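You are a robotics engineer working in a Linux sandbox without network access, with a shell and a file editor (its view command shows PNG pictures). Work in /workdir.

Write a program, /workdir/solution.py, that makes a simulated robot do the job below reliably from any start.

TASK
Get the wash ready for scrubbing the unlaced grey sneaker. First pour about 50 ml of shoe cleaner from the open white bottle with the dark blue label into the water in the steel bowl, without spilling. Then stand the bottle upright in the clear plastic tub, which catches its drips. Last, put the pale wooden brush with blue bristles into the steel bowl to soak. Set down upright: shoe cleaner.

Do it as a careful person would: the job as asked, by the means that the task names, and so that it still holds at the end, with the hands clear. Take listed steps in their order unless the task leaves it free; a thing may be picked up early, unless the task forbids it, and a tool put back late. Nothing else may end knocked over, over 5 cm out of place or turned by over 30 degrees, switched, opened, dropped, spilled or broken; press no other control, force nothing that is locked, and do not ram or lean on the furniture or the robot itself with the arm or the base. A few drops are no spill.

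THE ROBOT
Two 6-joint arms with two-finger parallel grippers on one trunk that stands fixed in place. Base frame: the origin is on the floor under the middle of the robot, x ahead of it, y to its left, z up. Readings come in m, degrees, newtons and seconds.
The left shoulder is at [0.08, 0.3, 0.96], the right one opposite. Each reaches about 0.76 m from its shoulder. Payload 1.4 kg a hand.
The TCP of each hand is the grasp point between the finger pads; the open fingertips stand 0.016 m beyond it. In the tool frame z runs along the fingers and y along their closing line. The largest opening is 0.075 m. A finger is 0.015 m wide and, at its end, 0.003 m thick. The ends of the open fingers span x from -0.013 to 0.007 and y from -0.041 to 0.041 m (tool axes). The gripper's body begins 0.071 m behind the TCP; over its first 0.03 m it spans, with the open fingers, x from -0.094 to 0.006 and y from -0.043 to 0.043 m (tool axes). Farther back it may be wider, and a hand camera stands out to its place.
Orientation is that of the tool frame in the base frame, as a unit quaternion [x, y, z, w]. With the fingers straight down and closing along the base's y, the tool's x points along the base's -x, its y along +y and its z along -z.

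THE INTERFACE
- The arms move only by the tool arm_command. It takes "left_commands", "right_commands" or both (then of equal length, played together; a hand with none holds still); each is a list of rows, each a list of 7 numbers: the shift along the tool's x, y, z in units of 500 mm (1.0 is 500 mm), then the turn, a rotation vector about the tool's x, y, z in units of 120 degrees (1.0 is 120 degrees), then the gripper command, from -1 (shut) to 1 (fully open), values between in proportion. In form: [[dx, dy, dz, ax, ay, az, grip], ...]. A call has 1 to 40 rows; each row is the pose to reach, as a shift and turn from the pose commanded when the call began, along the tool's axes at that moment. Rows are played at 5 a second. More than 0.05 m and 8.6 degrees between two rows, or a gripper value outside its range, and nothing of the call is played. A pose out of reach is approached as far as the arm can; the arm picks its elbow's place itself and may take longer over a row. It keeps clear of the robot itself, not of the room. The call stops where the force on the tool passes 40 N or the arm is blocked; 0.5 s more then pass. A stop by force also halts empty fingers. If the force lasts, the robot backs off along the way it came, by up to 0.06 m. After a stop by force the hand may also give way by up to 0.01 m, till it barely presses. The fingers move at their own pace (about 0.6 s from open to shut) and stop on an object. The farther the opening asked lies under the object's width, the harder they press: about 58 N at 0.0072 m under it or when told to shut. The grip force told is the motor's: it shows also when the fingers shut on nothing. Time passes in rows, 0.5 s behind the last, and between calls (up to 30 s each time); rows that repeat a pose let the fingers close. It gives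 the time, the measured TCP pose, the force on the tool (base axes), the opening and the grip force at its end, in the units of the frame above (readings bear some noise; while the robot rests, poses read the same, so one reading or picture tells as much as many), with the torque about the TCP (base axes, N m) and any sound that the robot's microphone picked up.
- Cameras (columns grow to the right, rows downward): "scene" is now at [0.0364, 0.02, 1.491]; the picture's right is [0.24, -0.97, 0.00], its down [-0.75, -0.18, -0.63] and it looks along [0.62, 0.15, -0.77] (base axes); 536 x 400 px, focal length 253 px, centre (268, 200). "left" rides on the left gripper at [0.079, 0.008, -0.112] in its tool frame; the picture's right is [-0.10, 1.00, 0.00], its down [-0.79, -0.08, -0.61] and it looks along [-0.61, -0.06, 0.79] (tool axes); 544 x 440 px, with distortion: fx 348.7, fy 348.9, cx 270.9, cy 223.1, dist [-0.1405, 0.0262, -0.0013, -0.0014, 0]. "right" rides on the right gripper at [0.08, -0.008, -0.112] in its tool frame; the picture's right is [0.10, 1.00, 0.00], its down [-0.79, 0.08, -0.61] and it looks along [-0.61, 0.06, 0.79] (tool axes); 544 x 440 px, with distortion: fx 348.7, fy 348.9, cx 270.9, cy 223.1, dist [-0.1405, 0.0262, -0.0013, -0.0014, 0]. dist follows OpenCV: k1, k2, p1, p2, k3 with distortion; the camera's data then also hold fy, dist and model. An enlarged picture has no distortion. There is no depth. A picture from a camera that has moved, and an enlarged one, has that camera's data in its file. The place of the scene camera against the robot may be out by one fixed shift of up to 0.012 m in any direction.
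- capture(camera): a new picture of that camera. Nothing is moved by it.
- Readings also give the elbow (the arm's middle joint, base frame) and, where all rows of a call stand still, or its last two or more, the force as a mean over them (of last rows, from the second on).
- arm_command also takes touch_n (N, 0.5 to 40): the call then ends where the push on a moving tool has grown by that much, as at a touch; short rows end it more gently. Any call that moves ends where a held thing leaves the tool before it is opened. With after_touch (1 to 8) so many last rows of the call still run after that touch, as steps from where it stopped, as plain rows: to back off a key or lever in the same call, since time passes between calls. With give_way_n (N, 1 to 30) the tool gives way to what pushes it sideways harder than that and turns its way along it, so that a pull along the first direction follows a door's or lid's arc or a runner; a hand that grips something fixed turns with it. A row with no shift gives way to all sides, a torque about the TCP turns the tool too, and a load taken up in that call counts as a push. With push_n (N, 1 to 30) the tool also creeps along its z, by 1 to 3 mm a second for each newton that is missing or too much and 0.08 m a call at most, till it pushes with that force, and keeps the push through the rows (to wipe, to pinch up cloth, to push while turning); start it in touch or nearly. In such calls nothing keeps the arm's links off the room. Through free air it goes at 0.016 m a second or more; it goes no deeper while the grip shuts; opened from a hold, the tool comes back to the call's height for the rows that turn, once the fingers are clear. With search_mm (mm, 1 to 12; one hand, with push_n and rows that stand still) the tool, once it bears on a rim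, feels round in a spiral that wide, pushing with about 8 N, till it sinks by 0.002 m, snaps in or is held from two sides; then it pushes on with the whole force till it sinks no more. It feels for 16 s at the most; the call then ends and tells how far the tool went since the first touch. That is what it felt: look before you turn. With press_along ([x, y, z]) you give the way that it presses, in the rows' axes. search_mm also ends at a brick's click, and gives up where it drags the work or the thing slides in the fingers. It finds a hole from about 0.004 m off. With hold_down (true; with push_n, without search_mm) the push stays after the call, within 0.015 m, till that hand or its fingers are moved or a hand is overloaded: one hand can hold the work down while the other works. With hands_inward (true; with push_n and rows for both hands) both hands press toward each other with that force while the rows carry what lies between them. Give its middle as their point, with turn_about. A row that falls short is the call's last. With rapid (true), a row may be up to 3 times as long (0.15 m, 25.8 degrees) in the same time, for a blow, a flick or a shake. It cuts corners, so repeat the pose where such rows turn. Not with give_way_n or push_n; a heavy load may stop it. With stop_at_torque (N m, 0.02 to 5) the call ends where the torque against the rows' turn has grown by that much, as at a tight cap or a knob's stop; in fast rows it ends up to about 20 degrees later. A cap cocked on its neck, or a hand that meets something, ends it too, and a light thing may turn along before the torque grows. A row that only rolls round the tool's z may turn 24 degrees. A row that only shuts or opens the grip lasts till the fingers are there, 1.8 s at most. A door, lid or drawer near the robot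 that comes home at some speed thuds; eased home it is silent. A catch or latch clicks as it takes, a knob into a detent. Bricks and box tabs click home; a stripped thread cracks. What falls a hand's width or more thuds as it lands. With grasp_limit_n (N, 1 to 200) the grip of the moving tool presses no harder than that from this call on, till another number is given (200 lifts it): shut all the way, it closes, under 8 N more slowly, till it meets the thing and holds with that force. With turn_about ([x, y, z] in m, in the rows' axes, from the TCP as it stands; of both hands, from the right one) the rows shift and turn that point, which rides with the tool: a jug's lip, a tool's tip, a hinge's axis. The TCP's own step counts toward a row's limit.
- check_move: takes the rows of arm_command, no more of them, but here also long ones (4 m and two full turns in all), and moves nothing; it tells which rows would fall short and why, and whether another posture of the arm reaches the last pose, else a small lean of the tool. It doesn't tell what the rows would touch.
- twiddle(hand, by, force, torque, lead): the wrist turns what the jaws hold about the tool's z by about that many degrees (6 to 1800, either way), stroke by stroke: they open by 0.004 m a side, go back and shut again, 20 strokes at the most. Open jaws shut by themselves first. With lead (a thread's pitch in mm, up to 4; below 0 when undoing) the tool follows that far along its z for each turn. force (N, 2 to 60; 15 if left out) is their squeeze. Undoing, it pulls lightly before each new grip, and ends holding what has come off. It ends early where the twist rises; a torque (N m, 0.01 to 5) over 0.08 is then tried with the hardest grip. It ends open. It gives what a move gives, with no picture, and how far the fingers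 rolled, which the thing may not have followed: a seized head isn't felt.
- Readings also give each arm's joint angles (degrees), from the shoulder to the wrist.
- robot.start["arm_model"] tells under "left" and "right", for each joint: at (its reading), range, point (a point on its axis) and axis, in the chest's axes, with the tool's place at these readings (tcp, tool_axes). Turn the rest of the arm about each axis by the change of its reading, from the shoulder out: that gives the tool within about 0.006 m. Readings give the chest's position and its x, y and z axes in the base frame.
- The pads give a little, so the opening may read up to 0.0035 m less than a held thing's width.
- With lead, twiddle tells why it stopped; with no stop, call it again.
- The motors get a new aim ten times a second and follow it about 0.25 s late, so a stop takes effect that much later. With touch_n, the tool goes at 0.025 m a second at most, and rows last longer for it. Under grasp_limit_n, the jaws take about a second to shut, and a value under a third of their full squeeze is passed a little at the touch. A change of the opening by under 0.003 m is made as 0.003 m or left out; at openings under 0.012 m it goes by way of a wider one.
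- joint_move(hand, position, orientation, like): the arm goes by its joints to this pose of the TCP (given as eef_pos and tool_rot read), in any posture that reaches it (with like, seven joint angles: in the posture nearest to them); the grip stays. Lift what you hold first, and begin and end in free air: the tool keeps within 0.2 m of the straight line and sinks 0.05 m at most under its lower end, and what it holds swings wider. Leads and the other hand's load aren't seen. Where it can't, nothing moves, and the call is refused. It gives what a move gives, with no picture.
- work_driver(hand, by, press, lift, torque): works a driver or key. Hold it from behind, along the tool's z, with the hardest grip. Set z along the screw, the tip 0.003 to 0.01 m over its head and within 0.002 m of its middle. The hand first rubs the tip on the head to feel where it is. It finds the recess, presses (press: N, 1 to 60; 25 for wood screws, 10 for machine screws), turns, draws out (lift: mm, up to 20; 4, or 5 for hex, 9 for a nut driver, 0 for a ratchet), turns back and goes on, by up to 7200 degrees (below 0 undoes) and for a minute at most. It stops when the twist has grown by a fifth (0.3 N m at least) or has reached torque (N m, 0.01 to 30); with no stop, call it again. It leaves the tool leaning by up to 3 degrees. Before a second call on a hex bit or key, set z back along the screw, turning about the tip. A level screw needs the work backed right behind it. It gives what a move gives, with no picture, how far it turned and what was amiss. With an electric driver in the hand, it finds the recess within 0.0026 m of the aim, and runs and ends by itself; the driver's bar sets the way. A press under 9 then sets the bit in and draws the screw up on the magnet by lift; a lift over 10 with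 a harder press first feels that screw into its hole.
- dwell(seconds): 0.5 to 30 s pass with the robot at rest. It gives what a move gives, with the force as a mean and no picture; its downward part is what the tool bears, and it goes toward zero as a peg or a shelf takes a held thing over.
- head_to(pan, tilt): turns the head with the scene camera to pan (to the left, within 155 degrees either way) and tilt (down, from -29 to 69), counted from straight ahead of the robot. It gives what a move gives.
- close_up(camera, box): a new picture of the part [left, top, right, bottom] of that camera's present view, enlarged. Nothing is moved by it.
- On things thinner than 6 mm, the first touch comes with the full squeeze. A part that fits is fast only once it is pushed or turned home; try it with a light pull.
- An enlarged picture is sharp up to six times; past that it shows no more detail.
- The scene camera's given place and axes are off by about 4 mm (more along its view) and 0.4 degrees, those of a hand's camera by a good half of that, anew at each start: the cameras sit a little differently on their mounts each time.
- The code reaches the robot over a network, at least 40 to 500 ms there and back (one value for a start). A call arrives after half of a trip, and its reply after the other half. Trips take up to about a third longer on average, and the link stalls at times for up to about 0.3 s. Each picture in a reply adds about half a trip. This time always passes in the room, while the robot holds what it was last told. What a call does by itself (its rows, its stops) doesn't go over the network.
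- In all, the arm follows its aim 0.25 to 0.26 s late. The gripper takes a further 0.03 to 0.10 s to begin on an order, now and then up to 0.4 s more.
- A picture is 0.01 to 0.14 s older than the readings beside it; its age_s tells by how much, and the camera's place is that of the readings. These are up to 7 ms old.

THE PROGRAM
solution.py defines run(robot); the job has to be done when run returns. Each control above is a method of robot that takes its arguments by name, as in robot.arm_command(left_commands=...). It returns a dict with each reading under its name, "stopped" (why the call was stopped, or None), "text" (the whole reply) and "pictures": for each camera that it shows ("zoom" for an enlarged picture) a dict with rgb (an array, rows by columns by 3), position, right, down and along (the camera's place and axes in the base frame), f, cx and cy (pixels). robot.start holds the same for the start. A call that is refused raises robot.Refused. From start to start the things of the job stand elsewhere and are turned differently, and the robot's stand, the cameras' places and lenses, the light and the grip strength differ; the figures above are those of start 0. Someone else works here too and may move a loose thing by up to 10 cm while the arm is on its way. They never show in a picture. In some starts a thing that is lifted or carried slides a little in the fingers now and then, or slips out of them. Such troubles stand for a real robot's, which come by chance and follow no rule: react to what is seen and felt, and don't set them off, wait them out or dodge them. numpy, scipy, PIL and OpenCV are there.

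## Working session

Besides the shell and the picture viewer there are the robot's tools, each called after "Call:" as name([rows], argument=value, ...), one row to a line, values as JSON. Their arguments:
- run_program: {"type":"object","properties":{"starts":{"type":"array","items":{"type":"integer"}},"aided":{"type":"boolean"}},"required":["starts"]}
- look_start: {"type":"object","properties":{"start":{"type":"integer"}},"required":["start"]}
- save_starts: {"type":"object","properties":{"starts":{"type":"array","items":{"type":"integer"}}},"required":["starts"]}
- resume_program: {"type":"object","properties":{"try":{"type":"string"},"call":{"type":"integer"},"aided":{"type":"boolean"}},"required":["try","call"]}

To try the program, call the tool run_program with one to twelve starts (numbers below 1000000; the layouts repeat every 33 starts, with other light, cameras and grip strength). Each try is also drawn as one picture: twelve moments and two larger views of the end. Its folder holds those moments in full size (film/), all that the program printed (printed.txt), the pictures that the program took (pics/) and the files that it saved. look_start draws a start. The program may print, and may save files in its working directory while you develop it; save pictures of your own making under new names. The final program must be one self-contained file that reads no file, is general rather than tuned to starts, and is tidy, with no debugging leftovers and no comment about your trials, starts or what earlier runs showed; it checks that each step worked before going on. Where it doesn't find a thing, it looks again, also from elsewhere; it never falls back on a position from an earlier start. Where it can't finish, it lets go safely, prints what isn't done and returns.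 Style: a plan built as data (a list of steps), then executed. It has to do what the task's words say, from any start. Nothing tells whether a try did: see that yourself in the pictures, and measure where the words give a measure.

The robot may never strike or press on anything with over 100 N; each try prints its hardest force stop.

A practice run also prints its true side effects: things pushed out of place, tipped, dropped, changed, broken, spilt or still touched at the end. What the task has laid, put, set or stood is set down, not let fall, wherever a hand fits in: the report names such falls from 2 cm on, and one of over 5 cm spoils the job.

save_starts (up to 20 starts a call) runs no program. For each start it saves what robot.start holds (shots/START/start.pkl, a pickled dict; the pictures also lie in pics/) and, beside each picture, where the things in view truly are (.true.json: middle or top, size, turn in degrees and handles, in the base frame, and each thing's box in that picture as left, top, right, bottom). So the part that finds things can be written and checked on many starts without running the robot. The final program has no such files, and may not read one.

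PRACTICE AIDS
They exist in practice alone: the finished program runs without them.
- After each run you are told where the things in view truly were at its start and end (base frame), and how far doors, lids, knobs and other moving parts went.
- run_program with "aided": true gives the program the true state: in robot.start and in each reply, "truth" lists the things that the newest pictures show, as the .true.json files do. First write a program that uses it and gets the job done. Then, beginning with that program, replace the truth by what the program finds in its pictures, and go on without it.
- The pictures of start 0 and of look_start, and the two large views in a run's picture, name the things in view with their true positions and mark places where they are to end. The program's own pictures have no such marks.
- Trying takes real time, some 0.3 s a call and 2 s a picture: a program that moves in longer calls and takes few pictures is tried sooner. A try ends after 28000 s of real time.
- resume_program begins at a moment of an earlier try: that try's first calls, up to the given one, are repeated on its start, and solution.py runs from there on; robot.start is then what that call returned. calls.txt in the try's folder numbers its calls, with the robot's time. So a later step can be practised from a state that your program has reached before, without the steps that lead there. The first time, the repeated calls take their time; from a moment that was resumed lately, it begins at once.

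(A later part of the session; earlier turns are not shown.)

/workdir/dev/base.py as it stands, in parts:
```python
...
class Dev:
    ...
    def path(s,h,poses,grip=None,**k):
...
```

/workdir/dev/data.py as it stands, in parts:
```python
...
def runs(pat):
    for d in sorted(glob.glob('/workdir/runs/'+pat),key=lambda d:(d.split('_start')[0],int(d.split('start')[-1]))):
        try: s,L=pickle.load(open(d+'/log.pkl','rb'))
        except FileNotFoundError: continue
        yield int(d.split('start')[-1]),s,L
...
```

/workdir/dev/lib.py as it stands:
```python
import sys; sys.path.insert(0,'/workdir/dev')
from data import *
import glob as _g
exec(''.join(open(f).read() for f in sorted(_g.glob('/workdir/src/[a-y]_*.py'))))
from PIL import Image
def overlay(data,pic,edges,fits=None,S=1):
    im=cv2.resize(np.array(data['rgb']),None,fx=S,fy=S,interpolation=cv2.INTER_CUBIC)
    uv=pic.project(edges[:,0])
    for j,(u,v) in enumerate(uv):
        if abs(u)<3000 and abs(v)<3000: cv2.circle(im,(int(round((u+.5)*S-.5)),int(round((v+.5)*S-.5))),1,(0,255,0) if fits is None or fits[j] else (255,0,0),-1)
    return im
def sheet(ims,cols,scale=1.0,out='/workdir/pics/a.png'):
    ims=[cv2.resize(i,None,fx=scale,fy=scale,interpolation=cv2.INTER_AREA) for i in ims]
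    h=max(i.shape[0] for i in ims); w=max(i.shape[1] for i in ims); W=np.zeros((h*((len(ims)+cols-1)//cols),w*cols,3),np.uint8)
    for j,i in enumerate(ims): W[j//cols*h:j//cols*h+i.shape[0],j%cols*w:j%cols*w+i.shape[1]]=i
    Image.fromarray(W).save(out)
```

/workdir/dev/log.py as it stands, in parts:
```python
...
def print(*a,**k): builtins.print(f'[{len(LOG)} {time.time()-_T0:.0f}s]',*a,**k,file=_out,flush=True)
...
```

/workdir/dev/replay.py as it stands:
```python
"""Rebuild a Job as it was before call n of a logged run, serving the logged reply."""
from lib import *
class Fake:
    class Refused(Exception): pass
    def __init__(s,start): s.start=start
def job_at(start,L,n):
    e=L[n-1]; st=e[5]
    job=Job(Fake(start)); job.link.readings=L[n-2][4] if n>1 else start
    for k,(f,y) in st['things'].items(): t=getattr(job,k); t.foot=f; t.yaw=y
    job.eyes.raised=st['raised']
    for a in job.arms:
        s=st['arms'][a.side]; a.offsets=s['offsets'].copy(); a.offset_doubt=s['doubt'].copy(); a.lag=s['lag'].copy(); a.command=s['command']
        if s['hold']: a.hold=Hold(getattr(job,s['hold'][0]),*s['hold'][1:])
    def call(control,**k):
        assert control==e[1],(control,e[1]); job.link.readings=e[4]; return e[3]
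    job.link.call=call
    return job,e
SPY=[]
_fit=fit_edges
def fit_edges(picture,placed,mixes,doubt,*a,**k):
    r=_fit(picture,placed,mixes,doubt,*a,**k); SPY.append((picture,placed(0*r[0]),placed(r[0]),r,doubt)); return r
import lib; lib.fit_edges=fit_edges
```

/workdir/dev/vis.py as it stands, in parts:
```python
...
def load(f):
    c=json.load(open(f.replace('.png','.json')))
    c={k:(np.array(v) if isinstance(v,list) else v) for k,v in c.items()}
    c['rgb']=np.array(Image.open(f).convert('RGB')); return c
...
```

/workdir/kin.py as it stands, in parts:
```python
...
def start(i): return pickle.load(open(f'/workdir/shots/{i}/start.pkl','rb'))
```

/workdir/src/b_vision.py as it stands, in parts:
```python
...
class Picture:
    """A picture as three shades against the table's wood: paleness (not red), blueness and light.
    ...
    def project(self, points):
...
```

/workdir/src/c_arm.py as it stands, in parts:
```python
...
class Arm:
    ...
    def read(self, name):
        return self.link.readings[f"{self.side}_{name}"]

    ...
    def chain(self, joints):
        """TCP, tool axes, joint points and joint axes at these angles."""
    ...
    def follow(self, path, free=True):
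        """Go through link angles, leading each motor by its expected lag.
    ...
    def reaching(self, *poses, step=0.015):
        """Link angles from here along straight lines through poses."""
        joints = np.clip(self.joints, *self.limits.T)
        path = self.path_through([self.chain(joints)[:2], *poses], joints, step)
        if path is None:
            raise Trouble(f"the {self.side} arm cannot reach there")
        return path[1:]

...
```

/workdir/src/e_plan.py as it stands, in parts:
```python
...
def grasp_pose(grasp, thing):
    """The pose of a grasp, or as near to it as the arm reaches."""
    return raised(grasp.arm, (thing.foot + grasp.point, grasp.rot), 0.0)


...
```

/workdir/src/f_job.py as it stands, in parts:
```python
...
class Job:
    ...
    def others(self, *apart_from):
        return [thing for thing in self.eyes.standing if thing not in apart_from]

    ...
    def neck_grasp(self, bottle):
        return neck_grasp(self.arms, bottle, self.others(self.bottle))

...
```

View /workdir/runs/015_start1/film.png

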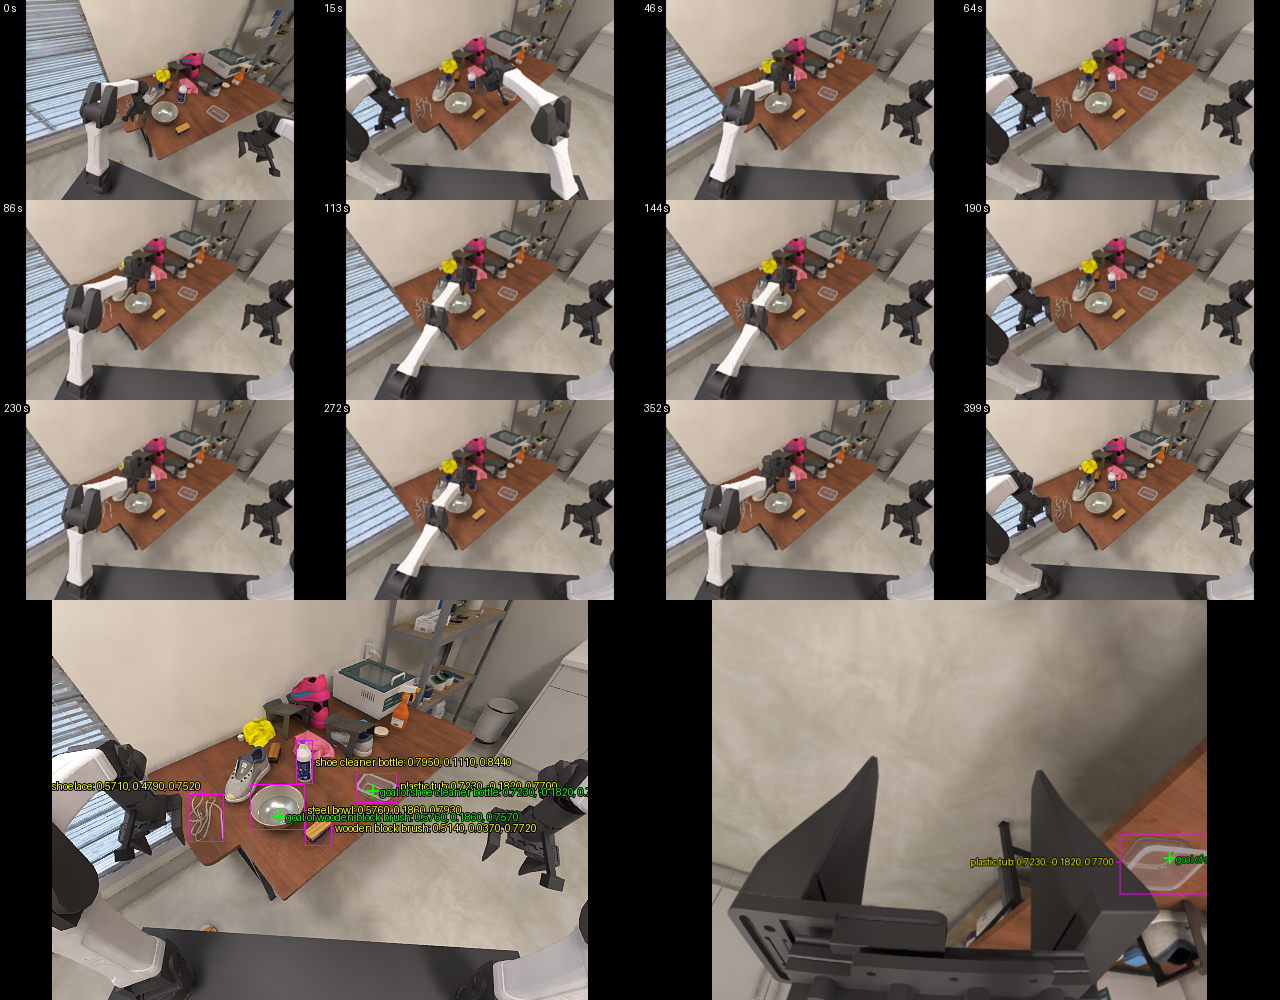

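```bash
cd /workdir && cat dev/elbow.py; ls runs | tail -8; cat runs/014*/notes.txt 2>/dev/null | cut -c1-200 | tail -30; cat runs/014*/printed.txt | tail -30 | cut -c1-200; python3 - <<'E'
import sys; sys.path.insert(0,'dev')
from replay import *
_,s,L=next(runs('015_start1'))
print(s['arm_model']['left']['range'], s['arm_model']['left']['at'])
job=Job(Fake(s)); a=job.left
for n in (16,18,20,23,34,46,48,49):
    job.link.readings=L[n-1][4]
    print(n,((a.chain(a.motors)[0]-a.read('eef_pos'))*1e3).round(1))
print(a.pivots)
E
```

```text
def run(robot):
    link=Link(robot); 
    print(np.round(robot.start['arm_model']['right']['range'],1))
    for side in ('right','left'):
        a=Arm(link,side); a.limits[2,0]=0.0
        b=-35.0 if side=='right' else 60
        q=a.solve(a.base+0.72*heading(b)+1.0*UP,tool_axes(b,10.0))
        a.follow([a.joints+(q-a.joints)*p for p in eased(25)])
        for e in (40,30,24,20,16,12,8,4,12,20,30):
            de=np.radians(e)-q[2]
            g=q+de*ELBOW-0.5*de*SHOULDER-0.5*de*np.eye(6)[3]
            a.follow([a.joints+(g-a.joints)*p for p in eased(5)],free=False)
            print(side,e,'cmd',np.degrees(a.command).round(1),'got',np.degrees(a.motors).round(1),'reach',round(apart(a.chain(g)[0],a.base),4),round(apart(a.pose[0],a.base),4),((a.pose[0]-a.chain(g)[0])*1e3).round(0), round(link.readings['time'],1))
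013_start6
013_start7
013_start8
013_start9
014_start4
015_start1
015_start20
015_start4
[[-148.  173.]
 [ -88.  118.]
 [   0.    0.]
 [   2.  175.]
 [ -88.   88.]
 [   2.  178.]
 [-118.  118.]]
right 40 cmd [-35.1  62.5  40.1  -2.4  90.1   0.1] got [-35.1  62.7  39.4  -1.9  89.8   0. ] reach 0.7354 0.7355 [-0. -1. -0.] 8.6
right 30 cmd [-35.1  67.5  30.1   2.6  90.1   0.1] got [-35.1  67.1  29.8   2.8  89.8  -0.1] reach 0.7436 0.7431 [-1. -0.  5.] 10.8
right 24 cmd [-35.1  70.5  24.1   5.6  90.1   0.1] got [-35.1  71.   24.    5.4  89.9  -0.1] reach 0.7468 0.7474 [-0. -1. -6.] 13.0
right 20 cmd [-35.1  72.5  20.1   7.6  90.1   0.1] got [-35.1  72.7  21.2   6.8  90.    0.1] reach 0.7482 0.7486 [ -0.  -1. -10.] 15.3
right 16 cmd [-35.1  74.5  16.1   9.6  90.1   0.1] got [-35.1  76.5  15.3  12.   90.    0.1] reach 0.7489 0.7464 [ -3.   0. -30.] 17.5
right 12 cmd [-35.1  76.5  12.1  11.6  90.1   0.1] got [-35.   75.6  14.1  10.5  90.    0. ] reach 0.7491 0.7492 [ 0. -0. -2.] 19.8
right 8 cmd [-35.1  78.5   8.1  13.6  90.1   0.1] got [-35.1  70.9  21.7   5.3  90.    0. ] reach 0.7486 0.749 [-0. -1. 16.] 22.2
right 4 cmd [-35.1  80.5   4.1  15.6  90.1   0.1] got [-35.1  70.7  23.9   5.7  90.   -0.1] reach 0.7475 0.7468 [-1. -1. -1.] 24.4
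right 12 cmd [-35.1  76.5  12.1  11.6  90.1   0.1] got [-35.1  73.9  19.9   8.6  90.   -0.1] reach 0.7491 0.7474 [ -2.  -0. -21.] 26.6
right 20 cmd [-35.1  72.5  20.1   7.6  90.1   0.1] got [-35.1  72.6  21.1   6.9  89.9   0. ] reach 0.7482 0.7485 [-0. -1. -8.] 28.9
right 30 cmd [-35.1  67.5  30.1   2.6  90.1   0.1] got [-35.1  67.6  30.    2.3  90.    0. ] reach 0.7436 0.7441 [-0. -1. -1.] 31.1
left 40 cmd [-60.   62.7  39.9  -2.5  90.    0. ] got [-60.   62.4  40.3  -2.6  90.    0. ] reach 0.7352 0.735 [-0. -0. -1.] 39.9
left 30 cmd [-60.   67.7  29.9   2.5  90.    0. ] got [-60.1  67.7  30.    2.5  90.    0. ] reach 0.7435 0.7438 [-1.  1. -3.] 42.1
left 24 cmd [-60.   70.7  23.9   5.5  90.    0. ] got [-60.1  70.2  25.6   4.5  90.    0. ] reach 0.7467 0.7468 [-1.  1. -6.] 44.4
left 20 cmd [-60.   72.7  19.9   7.5  90.    0. ] got [-60.   73.2  18.5   8.6  90.1   0. ] reach 0.7481 0.748 [-0.  0. -1.] 46.6
left 16 cmd [-60.   74.7  15.9   9.5  90.    0. ] got [-60.   74.   17.3   8.5  90.    0. ] reach 0.7488 0.7494 [ 0.  0. -1.] 49.0
left 12 cmd [-60.   76.7  11.9  11.5  90.    0. ] got [-60.   74.7  18.1   9.   90.1   0. ] reach 0.7489 0.7485 [ -0.  -0. -18.] 51.2
left 8 cmd [-60.   78.7   7.9  13.5  90.    0. ] got [-60.   73.5  20.8   7.3  89.9   0. ] reach 0.7485 0.7485 [  0.  -0. -18.] 53.4
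left 4 cmd [-60.   80.7   3.9  15.5  90.    0. ] got [-60.   70.9  26.2   4.2  90.    0. ] reach 0.7474 0.747 [ -0.  -0. -17.] 55.6
left 12 cmd [-60.   76.7  11.9  11.5  90.    0. ] got [-59.9  74.5  17.4   8.8  90.    0. ] reach 0.7489 0.7492 [ 1. -0. -9.] 58.2
left 20 cmd [-60.   72.7  19.9   7.5  90.    0. ] got [-60.   72.2  22.8   6.3  89.9   0. ] reach 0.7481 0.7477 [  0.  -0. -15.] 60.5
left 30 cmd [-60.   67.7  29.9   2.5  90.    0. ] got [-60.1  67.7  30.9   2.1  89.9   0. ] reach 0.7435 0.7434 [-1.  0. -9.] 62.7
[[-148.0, 173.0], [-88.0, 118.0], [0.0, 0.0], [2.0, 175.0], [-88.0, 88.0], [2.0, 178.0], [-118.0, 118.0]] [-0.13, 26.83, 0.0, 93.22, 59.58, 90.29, -0.3]
16 [ 0.2 -0.4  0.7]
18 [ 0.1  0.3 -0.3]
20 [0.3 0.7 0.8]
23 [ 0.1 -0.2 -0.3]
34 [ 0.1  0.2 -0.2]
46 [ 0.3 -0.1  0.6]
48 [0.2 0.2 0.3]
49 [ 0.1 -0.2  0.3]
[[0.06  0.3   0.919]
 [0.08  0.3   0.96 ]
 [0.199 0.3   1.196]
 [0.441 0.301 1.125]
 [0.481 0.301 1.051]
 [0.442 0.301 1.016]]
```

```bash
cd /workdir && python3 - <<'E'
import sys; sys.path.insert(0,'dev')
from replay import *
np.set_printoptions(suppress=True,linewidth=200)
_,s,L=next(runs('015_start1'))
for n in (22,23,25,34,36,46,48,49,50):
    job,e=job_at(s,L,n); a=job.left
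    print(n,'lag fr',np.degrees(a.lag[1:7]).round(2),'bias',np.degrees(a.lag[7:]).round(2))
    if n in(23,25,48,49,50):
        g=neck_grasp(job.arms,job.bottle,job.others(job.bottle))
        sent=[]; a.send=lambda c: sent.extend(c)
        pose=grasp_pose(g,job.bottle); a.follow(a.reaching(pose,step=0.012),free=False)
        print(' target',pose[0].round(3),'from',np.degrees(a.motors).round(1))
        for c in sent: print('   ',np.degrees(c).round(1),a.chain(c)[0].round(4))
E
```

```text
22 lag fr [0.23 0.7  0.33 0.63 0.13 0.12] bias [-0.08 -0.09  0.05  0.07  0.04 -0.04]
23 lag fr [0.23 0.71 0.33 0.62 0.13 0.12] bias [-0.1  -0.11  0.07  0.07  0.04 -0.02]
 target [0.784 0.107 0.927] from [ 16.   49.5  72.3 -21.7  92.9  -1. ]
    [ 16.1  50.8  71.  -20.8  92.9  -1. ] [0.727 0.123 0.96 ]
    [ 16.1  52.4  68.5 -19.8  92.9  -1. ] [0.732 0.122 0.959]
    [ 16.1  54.9  64.3 -18.1  92.9  -1. ] [0.741 0.119 0.956]
    [ 16.1  58.2  58.6 -15.8  92.9  -1. ] [0.751 0.116 0.954]
    [ 16.1  62.1  51.8 -12.9  92.9  -1.2] [0.762 0.113 0.951]
    [16.1 66.4 44.  -9.4 92.9 -1.2] [0.773 0.11  0.948]
    [16.1 70.8 35.9 -5.6 92.9 -1.2] [0.781 0.108 0.946]
    [16.1 74.7 28.5 -2.1 93.  -1.2] [0.787 0.107 0.944]
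    [16.1 76.5 24.9 -0.3 93.1 -1.2] [0.788 0.106 0.944]
    [16.1 76.5 24.9 -0.3 93.1 -1.2] [0.788 0.106 0.944]
    [16.1 76.5 24.9 -0.3 93.1 -1.2] [0.788 0.106 0.944]
    [16.1 75.8 25.2 -1.  92.9 -1.1] [0.789 0.106 0.953]
25 lag fr [0.23 0.73 0.39 0.67 0.14 0.12] bias [-0.1  -0.93  0.39 -0.25  0.02 -0.01]
 target [0.784 0.107 0.927] from [16.  74.1 26.  -1.6 92.9 -1.1]
    [16.1 76.1 25.1 -0.6 92.9 -1.1] [0.788 0.106 0.948]
    [16.1 76.9 24.9 -0.2 92.9 -1.1] [0.788 0.106 0.939]
    [16.1 77.3 24.5  0.  93.1 -1.1] [0.788 0.106 0.935]
    [16.1 77.3 24.5  0.  93.1 -1.1] [0.788 0.106 0.935]
    [16.1 77.3 24.5  0.  93.1 -1.1] [0.788 0.106 0.935]
    [16.1 76.6 24.9 -0.7 92.9 -1.1] [0.789 0.106 0.944]
34 lag fr [0.26 0.89 0.56 0.64 0.13 0.12] bias [ 0.02  0.03 -0.05  0.01  0.12 -0.04]
36 lag fr [0.25 0.89 0.59 0.62 0.12 0.12] bias [-0.02  0.18  0.43  0.08  0.08 -0.04]
46 lag fr [0.24 0.86 0.72 0.62 0.12 0.12] bias [-0.01 -0.04 -0.18  0.02  0.   -0.04]
48 lag fr [0.24 0.87 0.71 0.64 0.13 0.12] bias [ 0.01 -0.71 -0.64 -0.41  0.03 -0.03]
 target [0.784 0.107 0.927] from [16.  75.  23.  -0.8 92.9 -1.1]
    [16.  76.7 25.3  0.3 92.8 -1.1] [0.786 0.108 0.936]
    [16.  77.1 25.5  0.5 92.6 -1.1] [0.785 0.108 0.929]
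    [15.9 77.6 25.5  0.9 92.6 -1.1] [0.784 0.108 0.921]
    [15.7 77.9 23.9  1.1 92.5 -1.1] [0.787 0.111 0.93 ]
    [15.7 77.9 23.9  1.1 92.5 -1.1] [0.787 0.111 0.93 ]
    [15.7 77.9 23.9  1.1 92.5 -1.1] [0.787 0.111 0.93 ]
    [15.9 77.  24.6  0.5 92.7 -1.1] [0.787 0.108 0.938]
49 lag fr [0.24 0.87 0.73 0.62 0.13 0.12] bias [ 0.01 -0.54  1.24  0.18  0.05 -0.03]
 target [0.784 0.107 0.927] from [15.9 76.6 27.9  1.3 92.9 -1.1]
    [15.9 76.1 25.9  0.3 92.8 -1.1] [0.786 0.109 0.939]
    [15.9 75.9 25.6 -0.1 92.8 -1.1] [0.787 0.109 0.946]
    [15.9 75.7 24.8 -0.5 92.6 -1.1] [0.788 0.108 0.957]
    [15.9 75.7 23.6 -0.7 92.6 -1.1] [0.79  0.107 0.967]
    [15.9 77.5 22.6 -0.8 92.5 -1.1] [0.791 0.106 0.952]
    [15.9 77.7 22.   0.5 92.5 -1.1] [0.79  0.107 0.95 ]
    [15.9 77.7 22.   0.5 92.5 -1.1] [0.79  0.107 0.95 ]
    [15.9 77.7 22.   0.5 92.5 -1.1] [0.79  0.107 0.95 ]
    [15.9 76.8 22.7 -0.1 92.6 -1.1] [0.79  0.107 0.958]
50 lag fr [0.24 0.87 0.73 0.63 0.13 0.12] bias [ 0.02 -0.79  2.55  0.05  0.04 -0.03]
 target [0.784 0.107 0.927] from [16.  75.8 26.7 -0.2 92.8 -1.1]
    [16.  76.6 22.9 -0.3 92.7 -1.1] [0.79  0.107 0.959]
    [15.9 77.7 21.7  0.4 92.5 -1.1] [0.79  0.107 0.953]
    [15.7 77.9 20.7  0.6 92.5 -1.1] [0.792 0.11  0.957]
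    [15.7 77.9 20.7  0.6 92.5 -1.1] [0.792 0.11  0.957]
    [15.7 77.9 20.7  0.6 92.5 -1.1] [0.792 0.11  0.957]
    [15.9 77.  21.5  0.  92.6 -1.1] [0.791 0.107 0.965]
```

```bash
cd /workdir && cat dev/data.py; ls shots | wc -l; python3 - <<'E'
import sys; sys.path.insert(0,'dev')
from replay import *
import pickle
np.set_printoptions(suppress=True,linewidth=200)
ims=[]
for st in (0,1,4,20):
    s=pickle.load(open(f'shots/{st}/start.pkl','rb'))
    for side in('left','right'):
        d=s['pictures'][side]; pic=Picture(d,np.zeros(3)); R=Rotation.from_quat(s[side+'_tool_rot']).as_matrix(); p=np.array(s[side+'_eef_pos'])
        pts=np.array([[x,y,z] for y in(-.0375,.0375) for x,z in((0,0),(0,0.016))])
        e=(pts@R.T+p)[:,None]
        print(st,side,((np.array(d['position'])-p)@R*1e3).round(1),pic.project(e[:,0]).round(0).ravel())
        ims.append(overlay(d,pic,e)[130:440,60:480])
sheet(ims,4,0.7)
E
```

```text
import pickle,glob,numpy as np
np.set_printoptions(precision=3,suppress=True,linewidth=200)
NAMES=dict(bottle='shoe cleaner bottle',bowl='steel bowl',tub='plastic tub',brush='wooden block brush',shoe='unlaced sneaker')
def runs(pat):
    for d in sorted(glob.glob('/workdir/runs/'+pat),key=lambda d:(d.split('_start')[0],int(d.split('start')[-1]))):
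        try: s,L=pickle.load(open(d+'/log.pkl','rb'))
        except FileNotFoundError: continue
        yield int(d.split('start')[-1]),s,L
def truth(r):
    t={x['name']:x for x in r.get('truth',[])}
    return {k:t[n] for k,n in NAMES.items() if n in t}
40
0 left [  79.5    8.5 -112.4] [176. 216. 184. 195. 363. 201. 355. 180.]
0 right [  78.9   -6.9 -113.1] [173. 199. 181. 178. 360. 214. 353. 192.]
1 left [  80.2    8.5 -112.6] [178. 218. 186. 196. 364. 203. 356. 182.]
1 right [  80.2   -7.  -112.5] [175. 202. 183. 181. 361. 217. 354. 196.]
4 left [  79.2    6.7 -112.5] [180. 215. 188. 193. 368. 200. 359. 179.]
4 right [  79.5   -9.1 -112.8] [180. 201. 187. 180. 366. 216. 358. 194.]
20 left [  79.     8.3 -112.5] [177. 216. 184. 194. 364. 200. 356. 180.]
20 right [  78.7   -7.2 -112.8] [174. 199. 183. 178. 362. 214. 354. 192.]
```

View /workdir/pics/a.png

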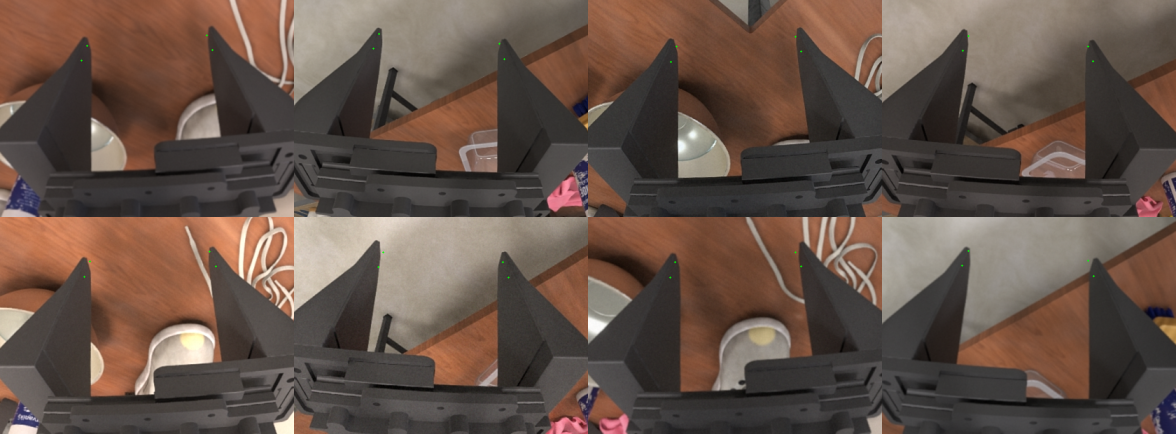

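```bash
cd /workdir && cat > dev/f1.py <<'E'
from replay import *
import pickle,os
np.set_printoptions(suppress=True,linewidth=200)
# median picture of the plane x=0 (tool axes) as each camera's given pose shows it
ys,zs=np.arange(-0.09,0.09,0.00025),np.arange(0.03,-0.06,-0.00025)
P=np.stack([0*ys[None]+0*zs[:,None]+0.004,ys[None]+0*zs[:,None],zs[:,None]+0*ys[None]],-1)
S={};ims=[]
for side in('left','right'):
    stack=[]
    for st in sorted(map(int,os.listdir('/workdir/shots'))):
        s=pickle.load(open(f'/workdir/shots/{st}/start.pkl','rb')); d=s['pictures'][side]; pic=Picture(d,np.zeros(3)); R=Rotation.from_quat(s[side+'_tool_rot']).as_matrix(); p=np.array(s[side+'_eef_pos'])
        stack.append(cv2.remap(np.array(d['rgb']),np.float32(pic.project(P@R.T+p)),None,cv2.INTER_LINEAR))
    m=np.uint8(np.clip(np.median(stack,0)*1.6,0,255))
    for y in np.arange(-0.08,0.081,0.01): m[::4,int(round((y+0.09)/0.00025))]=(0,255,0)
    for z in np.arange(0.02,-0.051,-0.01): m[int(round((0.03-z)/0.00025)),::4]=(0,255,0)
    ims.append(m)
sheet(ims,1,1.3)
E
cd dev && python3 f1.py
```

```text
(no output)
```

View /workdir/pics/a.png

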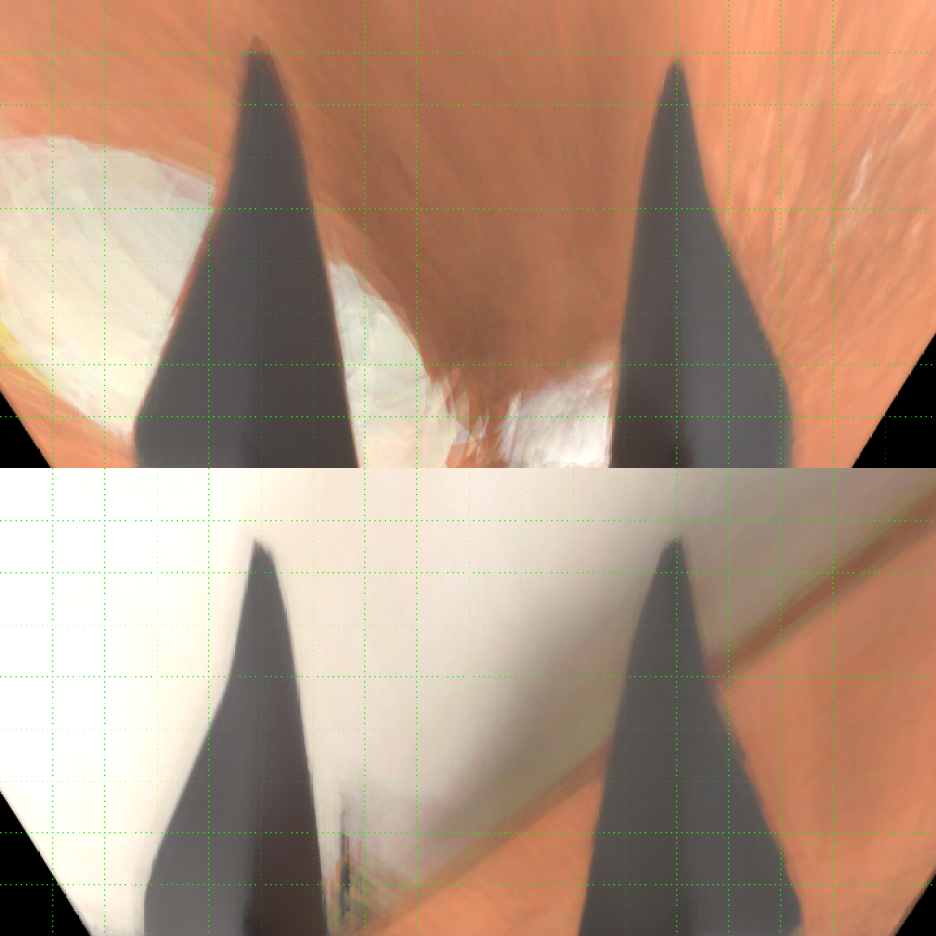

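```bash
cd /workdir/dev && cat > f2.py <<'E'
from replay import *
import pickle,os
np.set_printoptions(suppress=True,linewidth=200)
ys,zs=np.arange(-0.09,0.09,0.00025),np.arange(0.045,-0.06,-0.00025)
P=np.stack([0*ys[None]+0*zs[:,None]+0.004,ys[None]+0*zs[:,None],zs[:,None]+0*ys[None]],-1)
for side in('left','right'):
    stack=[];sts=sorted(map(int,os.listdir('/workdir/shots')))
    for st in sts:
        s=pickle.load(open(f'/workdir/shots/{st}/start.pkl','rb')); d=s['pictures'][side]; pic=Picture(d,np.zeros(3)); R=Rotation.from_quat(s[side+'_tool_rot']).as_matrix(); p=np.array(s[side+'_eef_pos'])
        im=cv2.remap(np.array(d['rgb']),np.float32(pic.project(P@R.T+p)),None,cv2.INTER_LINEAR)[...,0].astype(np.float32)
        stack.append(np.log(im+8))
    m=np.float32(np.median(stack,0)); out=[]
    for st,im in zip(sts,stack):
        r=[]
        for c in(200,520):
            t=m[70:240,c-45:c+45]; w=im[20:290,c-95:c+95]
            g=lambda a:np.clip(np.hypot(cv2.Sobel(cv2.GaussianBlur(a,(0,0),2),-1,1,0),cv2.Sobel(cv2.GaussianBlur(a,(0,0),2),-1,0,1)),0,.5)
            _,v,_,loc=cv2.minMaxLoc(cv2.matchTemplate(g(w),g(t),cv2.TM_CCORR_NORMED)); r+=[(loc[0]-50)*.25,(loc[1]-50)*.25]
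        out.append([(r[0]+r[2])/2,(r[1]+r[3])/2*.55,(r[2]-r[0])/80*150])
    out=np.array(out); print(side,'std y,up,depth',out.std(0).round(1),'max',np.abs(out).max(0).round(1)); print({st:o.round(1).tolist() for st,o in zip(sts,out) if st in(1,4,20,31,0)})
E
python3 f2.py
```

```text
left std y,up,depth [1.5 1.9 3.3] max [3.9 5.8 8. ]
{0: [1.2, 0.0, -0.9], 1: [0.2, -0.2, 1.9], 4: [-0.8, 2.5, -3.8], 20: [2.0, -0.6, 1.9], 31: [1.2, 1.8, 0.0]}
right std y,up,depth [1.7 1.9 4.3] max [3.2 5.4 8.9]
{0: [1.2, 0.4, -4.7], 1: [0.0, -0.4, -0.9], 4: [-1.8, -3.4, 2.8], 20: [1.6, 1.6, -2.3], 31: [3.1, -1.8, -0.5]}
```

```bash
cd /workdir && grep -vE "raised" runs/015_start4/notes.txt | cut -c1-200 | sed -n 1,200p | grep -vE " dip |^\[[0-9]+ [0-9]+s\]  move .* rot \[[^]]*\] $" | head -90
```

```text
[11 15s] survey changed [('shoe cleaner bottle', array([0.7599, 0.0385, 0.75  ])), ('steel bowl', array([0.5637, 0.126 , 0.75  ])), ('plastic tub', array([ 0.6847, -0.1726,  0.75  ])), ('brush', array
[13 25s] sight True right shoe cleaner bottle offs [-0.6  0.5  0.6  1.9  0.1 -0.1] [ 2. -4.  2.] tcp-foot [-200. -107.  210.]
[14 32s] == done measure
[16 41s] sight True left shoe cleaner bottle offs [ 0.5 -0.4 -0.3 -1.5 -0.5  1.2] [-9. -1. -3.] tcp-foot [-181.   55.  226.]
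[17 48s] == done measure
[24 67s] sight True right shoe cleaner bottle offs [-0.4  0.7  0.5  1.9  0.3  0.2] [ 2. -5.  2.] tcp-foot [-66. -30. 170.]
[26 75s] sight True right shoe cleaner bottle offs [-0.4  1.7  0.7  2.2  0.3  0.2] [-4. -8.  2.] tcp-foot [-11.  -5. 154.]
[30 85s]  grip right 0.0 0.0 39.4
[30 85s] Trouble while trying to bring the bottle within reach: the fingers have missed the shoe cleaner bottle.
[31 87s]  grip right 0.075 0.0748 0.1
[38 117s] sight True left shoe cleaner bottle offs [ 0.2 -0.4 -0.  -2.  -0.5  0.9] [-13.  -3.  -1.] tcp-foot [-73.  30. 193.]
[40 125s] sight True left shoe cleaner bottle offs [ 0.5 -0.7 -0.1 -2.  -0.6  1.6] [-15.  -3.  -1.] tcp-foot [-12.   1. 180.]
[41 129s] Trouble while trying to bring the bottle within reach: the fingers do not get round the shoe cleaner bottle.
[48 158s] sight True left shoe cleaner bottle offs [ 0.5 -0.7  0.1 -1.4  0.2  1.2] [-13.  -3.  -2.] tcp-foot [-74.  31. 190.]
[51 167s] sight False left shoe cleaner bottle offs [ 0.5 -0.7  0.1 -1.4  0.2  1.2] [-13.  -3.  -2.] tcp-foot [-12.   4. 162.]
[54 176s] Trouble while trying to bring the bottle within reach: the fingers do not get round the shoe cleaner bottle.
[61 204s] sight True left shoe cleaner bottle offs [ 0.5 -0.7  0.  -1.5  0.2  1.1] [-14.  -3.  -2.] tcp-foot [-74.  29. 196.]
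[63 212s] sight False left shoe cleaner bottle offs [ 0.5 -0.7  0.  -1.5  0.2  1.1] [-14.  -3.  -2.] tcp-foot [-12.   5. 148.]
[66 221s] Trouble while trying to bring the bottle within reach: the fingers do not get round the shoe cleaner bottle.
[73 248s] sight True left shoe cleaner bottle offs [ 0.5 -0.7  0.  -1.5  0.2  1. ] [-14.  -3.  -2.] tcp-foot [-75.  29. 196.]
[75 256s] sight False left shoe cleaner bottle offs [ 0.5 -0.7  0.  -1.5  0.2  1. ] [-14.  -3.  -2.] tcp-foot [-13.   6. 150.]
[77 263s] Trouble while trying to bring the bottle within reach: the fingers do not get round the shoe cleaner bottle.
[84 292s] sight True left shoe cleaner bottle offs [ 0.5 -0.7  0.  -1.6  0.1  0.9] [-14.  -3.  -2.] tcp-foot [-76.  29. 194.]
[86 300s] sight False left shoe cleaner bottle offs [ 0.5 -0.7  0.  -1.6  0.1  0.9] [-14.  -3.  -2.] tcp-foot [-12.   4. 156.]
[89 309s] Trouble while trying to bring the bottle within reach: the fingers do not get round the shoe cleaner bottle.
[96 338s] sight True left shoe cleaner bottle offs [ 0.5 -0.7  0.  -1.6  0.1  0.8] [-14.  -3.  -2.] tcp-foot [-74.  26. 200.]
[100 351s] sight False left shoe cleaner bottle offs [ 0.5 -0.7  0.  -1.6  0.1  0.8] [-14.  -3.  -2.] tcp-foot [-14.   6. 138.]
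[104 364s]  grip left 0.0 0.0213 51.2
[105 368s]  move left err [-0. -0. -5.] rot [ 0.   0.1 -0. ] bottle foot [170.3  -0.3  53.4] pitch 13.7 w 0.0213 load 2.01 tilt 0.7 true tilt 1 est-true [-3.  1. -1.]
[105 368s] == done take
[106 375s]  move left err [1. 2. 2.] rot [ 0.1 -0.3  0.3] bottle foot [170.3  -0.3  53.4] pitch 13.7 w 0.0213 load 1.97 tilt 0.3 true tilt 1 est-true [-11.   5.  -3.]
[107 380s]  move left err [ 0. -0. 12.] rot [-0.1 -0.6 -0.1] bottle foot [170.3  -0.3  53.4] pitch 13.7 w 0.0213 load 1.97 tilt 0.6 true tilt 1 est-true [-9.  6. -4.]
[108 384s]  unload err [-2.  1.  4.] rot [0.4 0.8 0. ] bottle foot [170.3  -0.3  53.4] pitch 13.7 w 0.0213 load 0.00 tilt 0.9 true tilt 1 est-true [-9.  5.  0.]
[109 389s]  grip left 0.075 0.075 0.0
[113 414s] survey changed [('shoe cleaner bottle', array([ 0.6825, -0.0278,  0.75  ]))]
[113 414s] == done shift
[120 440s] sight True right shoe cleaner bottle offs [-0.4  2.3 -0.4  0.9  0.3  0.2] [-4. -7.  8.] tcp-foot [-54. -22. 149.]
[123 454s] sight True right shoe cleaner bottle offs [-0.4  2.1 -0.5  0.8  0.   0.4] [-4. -7.  8.] tcp-foot [  2.   0. 112.]
[125 462s]  grip right 0.0 0.0609 51.0
[126 465s]  move right err [-0. -1. -6.] rot [-0.   0.1 -0. ] bottle foot [103.3  -0.   39.3] pitch 21.5 w 0.0609 load 2.21 tilt 0.7 true tilt 1 est-true [-3. -1. -3.]
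[126 465s] == done take
[127 466s] held bottle foot [104.2   0.   38.4] pitch 21.4 w 0.0609 load 2.21 tilt 0.8 true tilt 1 est-true [-4. -1. -3.]
[128 468s] watch bottle foot [104.2   0.   38.4] pitch 21.4 w 0.0609 load 2.21 tilt 0.5 true tilt 1 est-true [-2.  0.  1.]
[129 476s]  move right err [ 0. -1. -6.] rot [-0.4  0.4 -0.2] bottle foot [104.2   0.   38.4] pitch 21.4 w 0.0609 load 2.24 tilt 0.6 true tilt 1 est-true [-0.  3.  1.]
[134 481s] held bottle foot [103.8  -0.8  38.4] pitch 21.4 w 0.0609 load 2.24 tilt 0.6 true tilt 1 est-true [0. 2. 1.]
[135 483s] watch bottle foot [103.8  -0.8  38.4] pitch 21.4 w 0.0609 load 2.24 tilt 0.9 true tilt 1 est-true [ 0.  1. -1.]
[136 493s]  move right err [-0.  1.  4.] rot [ 0.5 -0.2  0.1] bottle foot [103.8  -0.8  38.4] pitch 21.4 w 0.0609 load 2.32 tilt 48.5 true tilt 48 est-true [-5. -0.  2.]
[177 766s]  move right err [1. 1. 8.] rot [ 0.4 -0.9  0.1] bottle foot [103.8  -0.8  38.4] pitch 21.4 w 0.0607 load 2.32 tilt 1.0 true tilt 1 est-true [ 1.  0. -0.]
[177 766s] == done pour
[178 768s] held bottle foot [103.9  -0.3  39. ] pitch 21.4 w 0.0607 load 2.32 tilt 1.0 true tilt 1 est-true [ 1.  1. -1.]
[179 770s] watch bottle foot [103.9  -0.3  39. ] pitch 21.4 w 0.0607 load 2.32 tilt 0.9 true tilt 1 est-true [ 1.  1. -2.]
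[180 781s]  move right err [ 2. -0.  5.] rot [ 0.1 -0.7  0. ] bottle foot [103.9  -0.3  39. ] pitch 21.4 w 0.0607 load 2.32 tilt 0.7 true tilt 1 est-true [-1. -2. -1.]
[182 784s] held bottle foot [104.1   1.   39.2] pitch 21.4 w 0.0607 load 2.32 tilt 0.7 true tilt 1 est-true [-1. -1. -2.]
[183 785s] watch bottle foot [104.1   1.   39.2] pitch 21.4 w 0.0607 load 2.32 tilt 0.9 true tilt 1 est-true [0. 1. 0.]
[184 788s]  move right err [-2. -1. -5.] rot [-0.2  0.4 -0. ] bottle foot [104.1   1.   39.2] pitch 21.4 w 0.0607 load 2.33 tilt 0.4 true tilt 0 est-true [-1.  0. -1.]
[185 791s]  move right err [ 0.  1. -1.] rot [-0.1 -0.1 -0. ] bottle foot [104.1   1.   39.2] pitch 21.4 w 0.0607 load 2.32 tilt 0.2 true tilt 1 est-true [ 0.  0. -1.]
[186 796s]  move right err [2. 0. 4.] rot [-0.  -0.5 -0. ] bottle foot [104.1   1.   39.2] pitch 21.4 w 0.0607 load 2.32 tilt 0.5 true tilt 1 est-true [-2.  0. -2.]
[187 800s]  unload err [ 0. -0.  5.] rot [-0.   0.  -0.1] bottle foot [104.1   1.   39.2] pitch 21.4 w 0.0607 load 0.00 tilt 0.0 true tilt 0 est-true [-1.  1.  0.]
[188 803s]  grip right 0.075 0.0746 0.0
[191 812s] == done stand_in_tub
[191 812s] == done shift
[196 824s] TRUTH moved brush [0.443, -0.043, 0.772] [0.505, -0.065, 0.772] 112.0 0
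[198 828s] sight False left brush offs [ 0.5 -0.7  0.  -1.6  0.1  0.8] [-14.  -3.  -2.] tcp-foot [-11.  30. 105.]
[198 828s] Trouble while trying to take the brush: the brush is not where it was.
[202 843s] survey changed [('brush', array([ 0.5035, -0.075 ,  0.75  ]))]
[202 844s] == done shift
[206 856s] sight True left brush offs [ 0.3 -0.7  0.2 -2.2  0.5  0.9] [-14.  -6.  -3.] tcp-foot [ -9.  31. 103.]
[209 865s] sight True left brush offs [ 0.3 -0.5  0.1 -2.2  0.3  0.9] [-14.  -4.  -2.] tcp-foot [-3.  3. 32.]
[211 871s]  grip left 0.0 0.0401 51.3
[212 874s]  move left err [ -4.   3. -13.] rot [0.7 1.  0. ] brush foot [16.1  0.1 29.6] pitch 59.9 w 0.0401 load 0.63 tilt 1.3 true tilt 1 est-true [ 1. -3. -0.]
[212 874s] == done take
[213 875s] held brush foot [16.2  0.  29.3] pitch 59.6 w 0.0401 load 0.63 tilt 1.5 true tilt 1 est-true [ 1. -3. -0.]
[214 877s] watch brush foot [16.2  0.  29.3] pitch 59.6 w 0.0401 load 0.63 tilt 1.7 true tilt 1 est-true [ 1. -1. -1.]
[215 886s]  move left err [-0. -1.  0.] rot [-0.1  0.2 -0.2] brush foot [16.2  0.  29.3] pitch 59.6 w 0.0401 load 0.66 tilt 0.2 true tilt 1 est-true [ 3.  3. -2.]
[217 888s] held brush foot [16.7 -0.5 28.9] pitch 59.5 w 0.0401 load 0.66 tilt 0.3 true tilt 1 est-true [ 2.  3. -2.]
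[218 889s] watch brush foot [16.7 -0.5 28.9] pitch 59.5 w 0.0401 load 0.66 tilt 0.4 true tilt 1 est-true [ 1.  0. -2.]
[219 899s]  move left err [ 4. -1. 12.] rot [-0.5 -1.2  0.1] brush foot [16.7 -0.5 28.9] pitch 59.5 w 0.0401 load 0.66 tilt 1.3 true tilt 2 est-true [ 1.  0. -4.]
[219 903s] TRUTH moved brush [0.57, 0.134, 0.816] [0.573, 0.137, 0.801] 160.0 67
[220 903s]  grip left 0.075 0.075 0.1
[226 919s] survey changed [('brush', None)]
[227 920s] == done soak
[227 920s] Done: about 50 ml poured, the bottle is in the tub, the brush is in the bowl.
```

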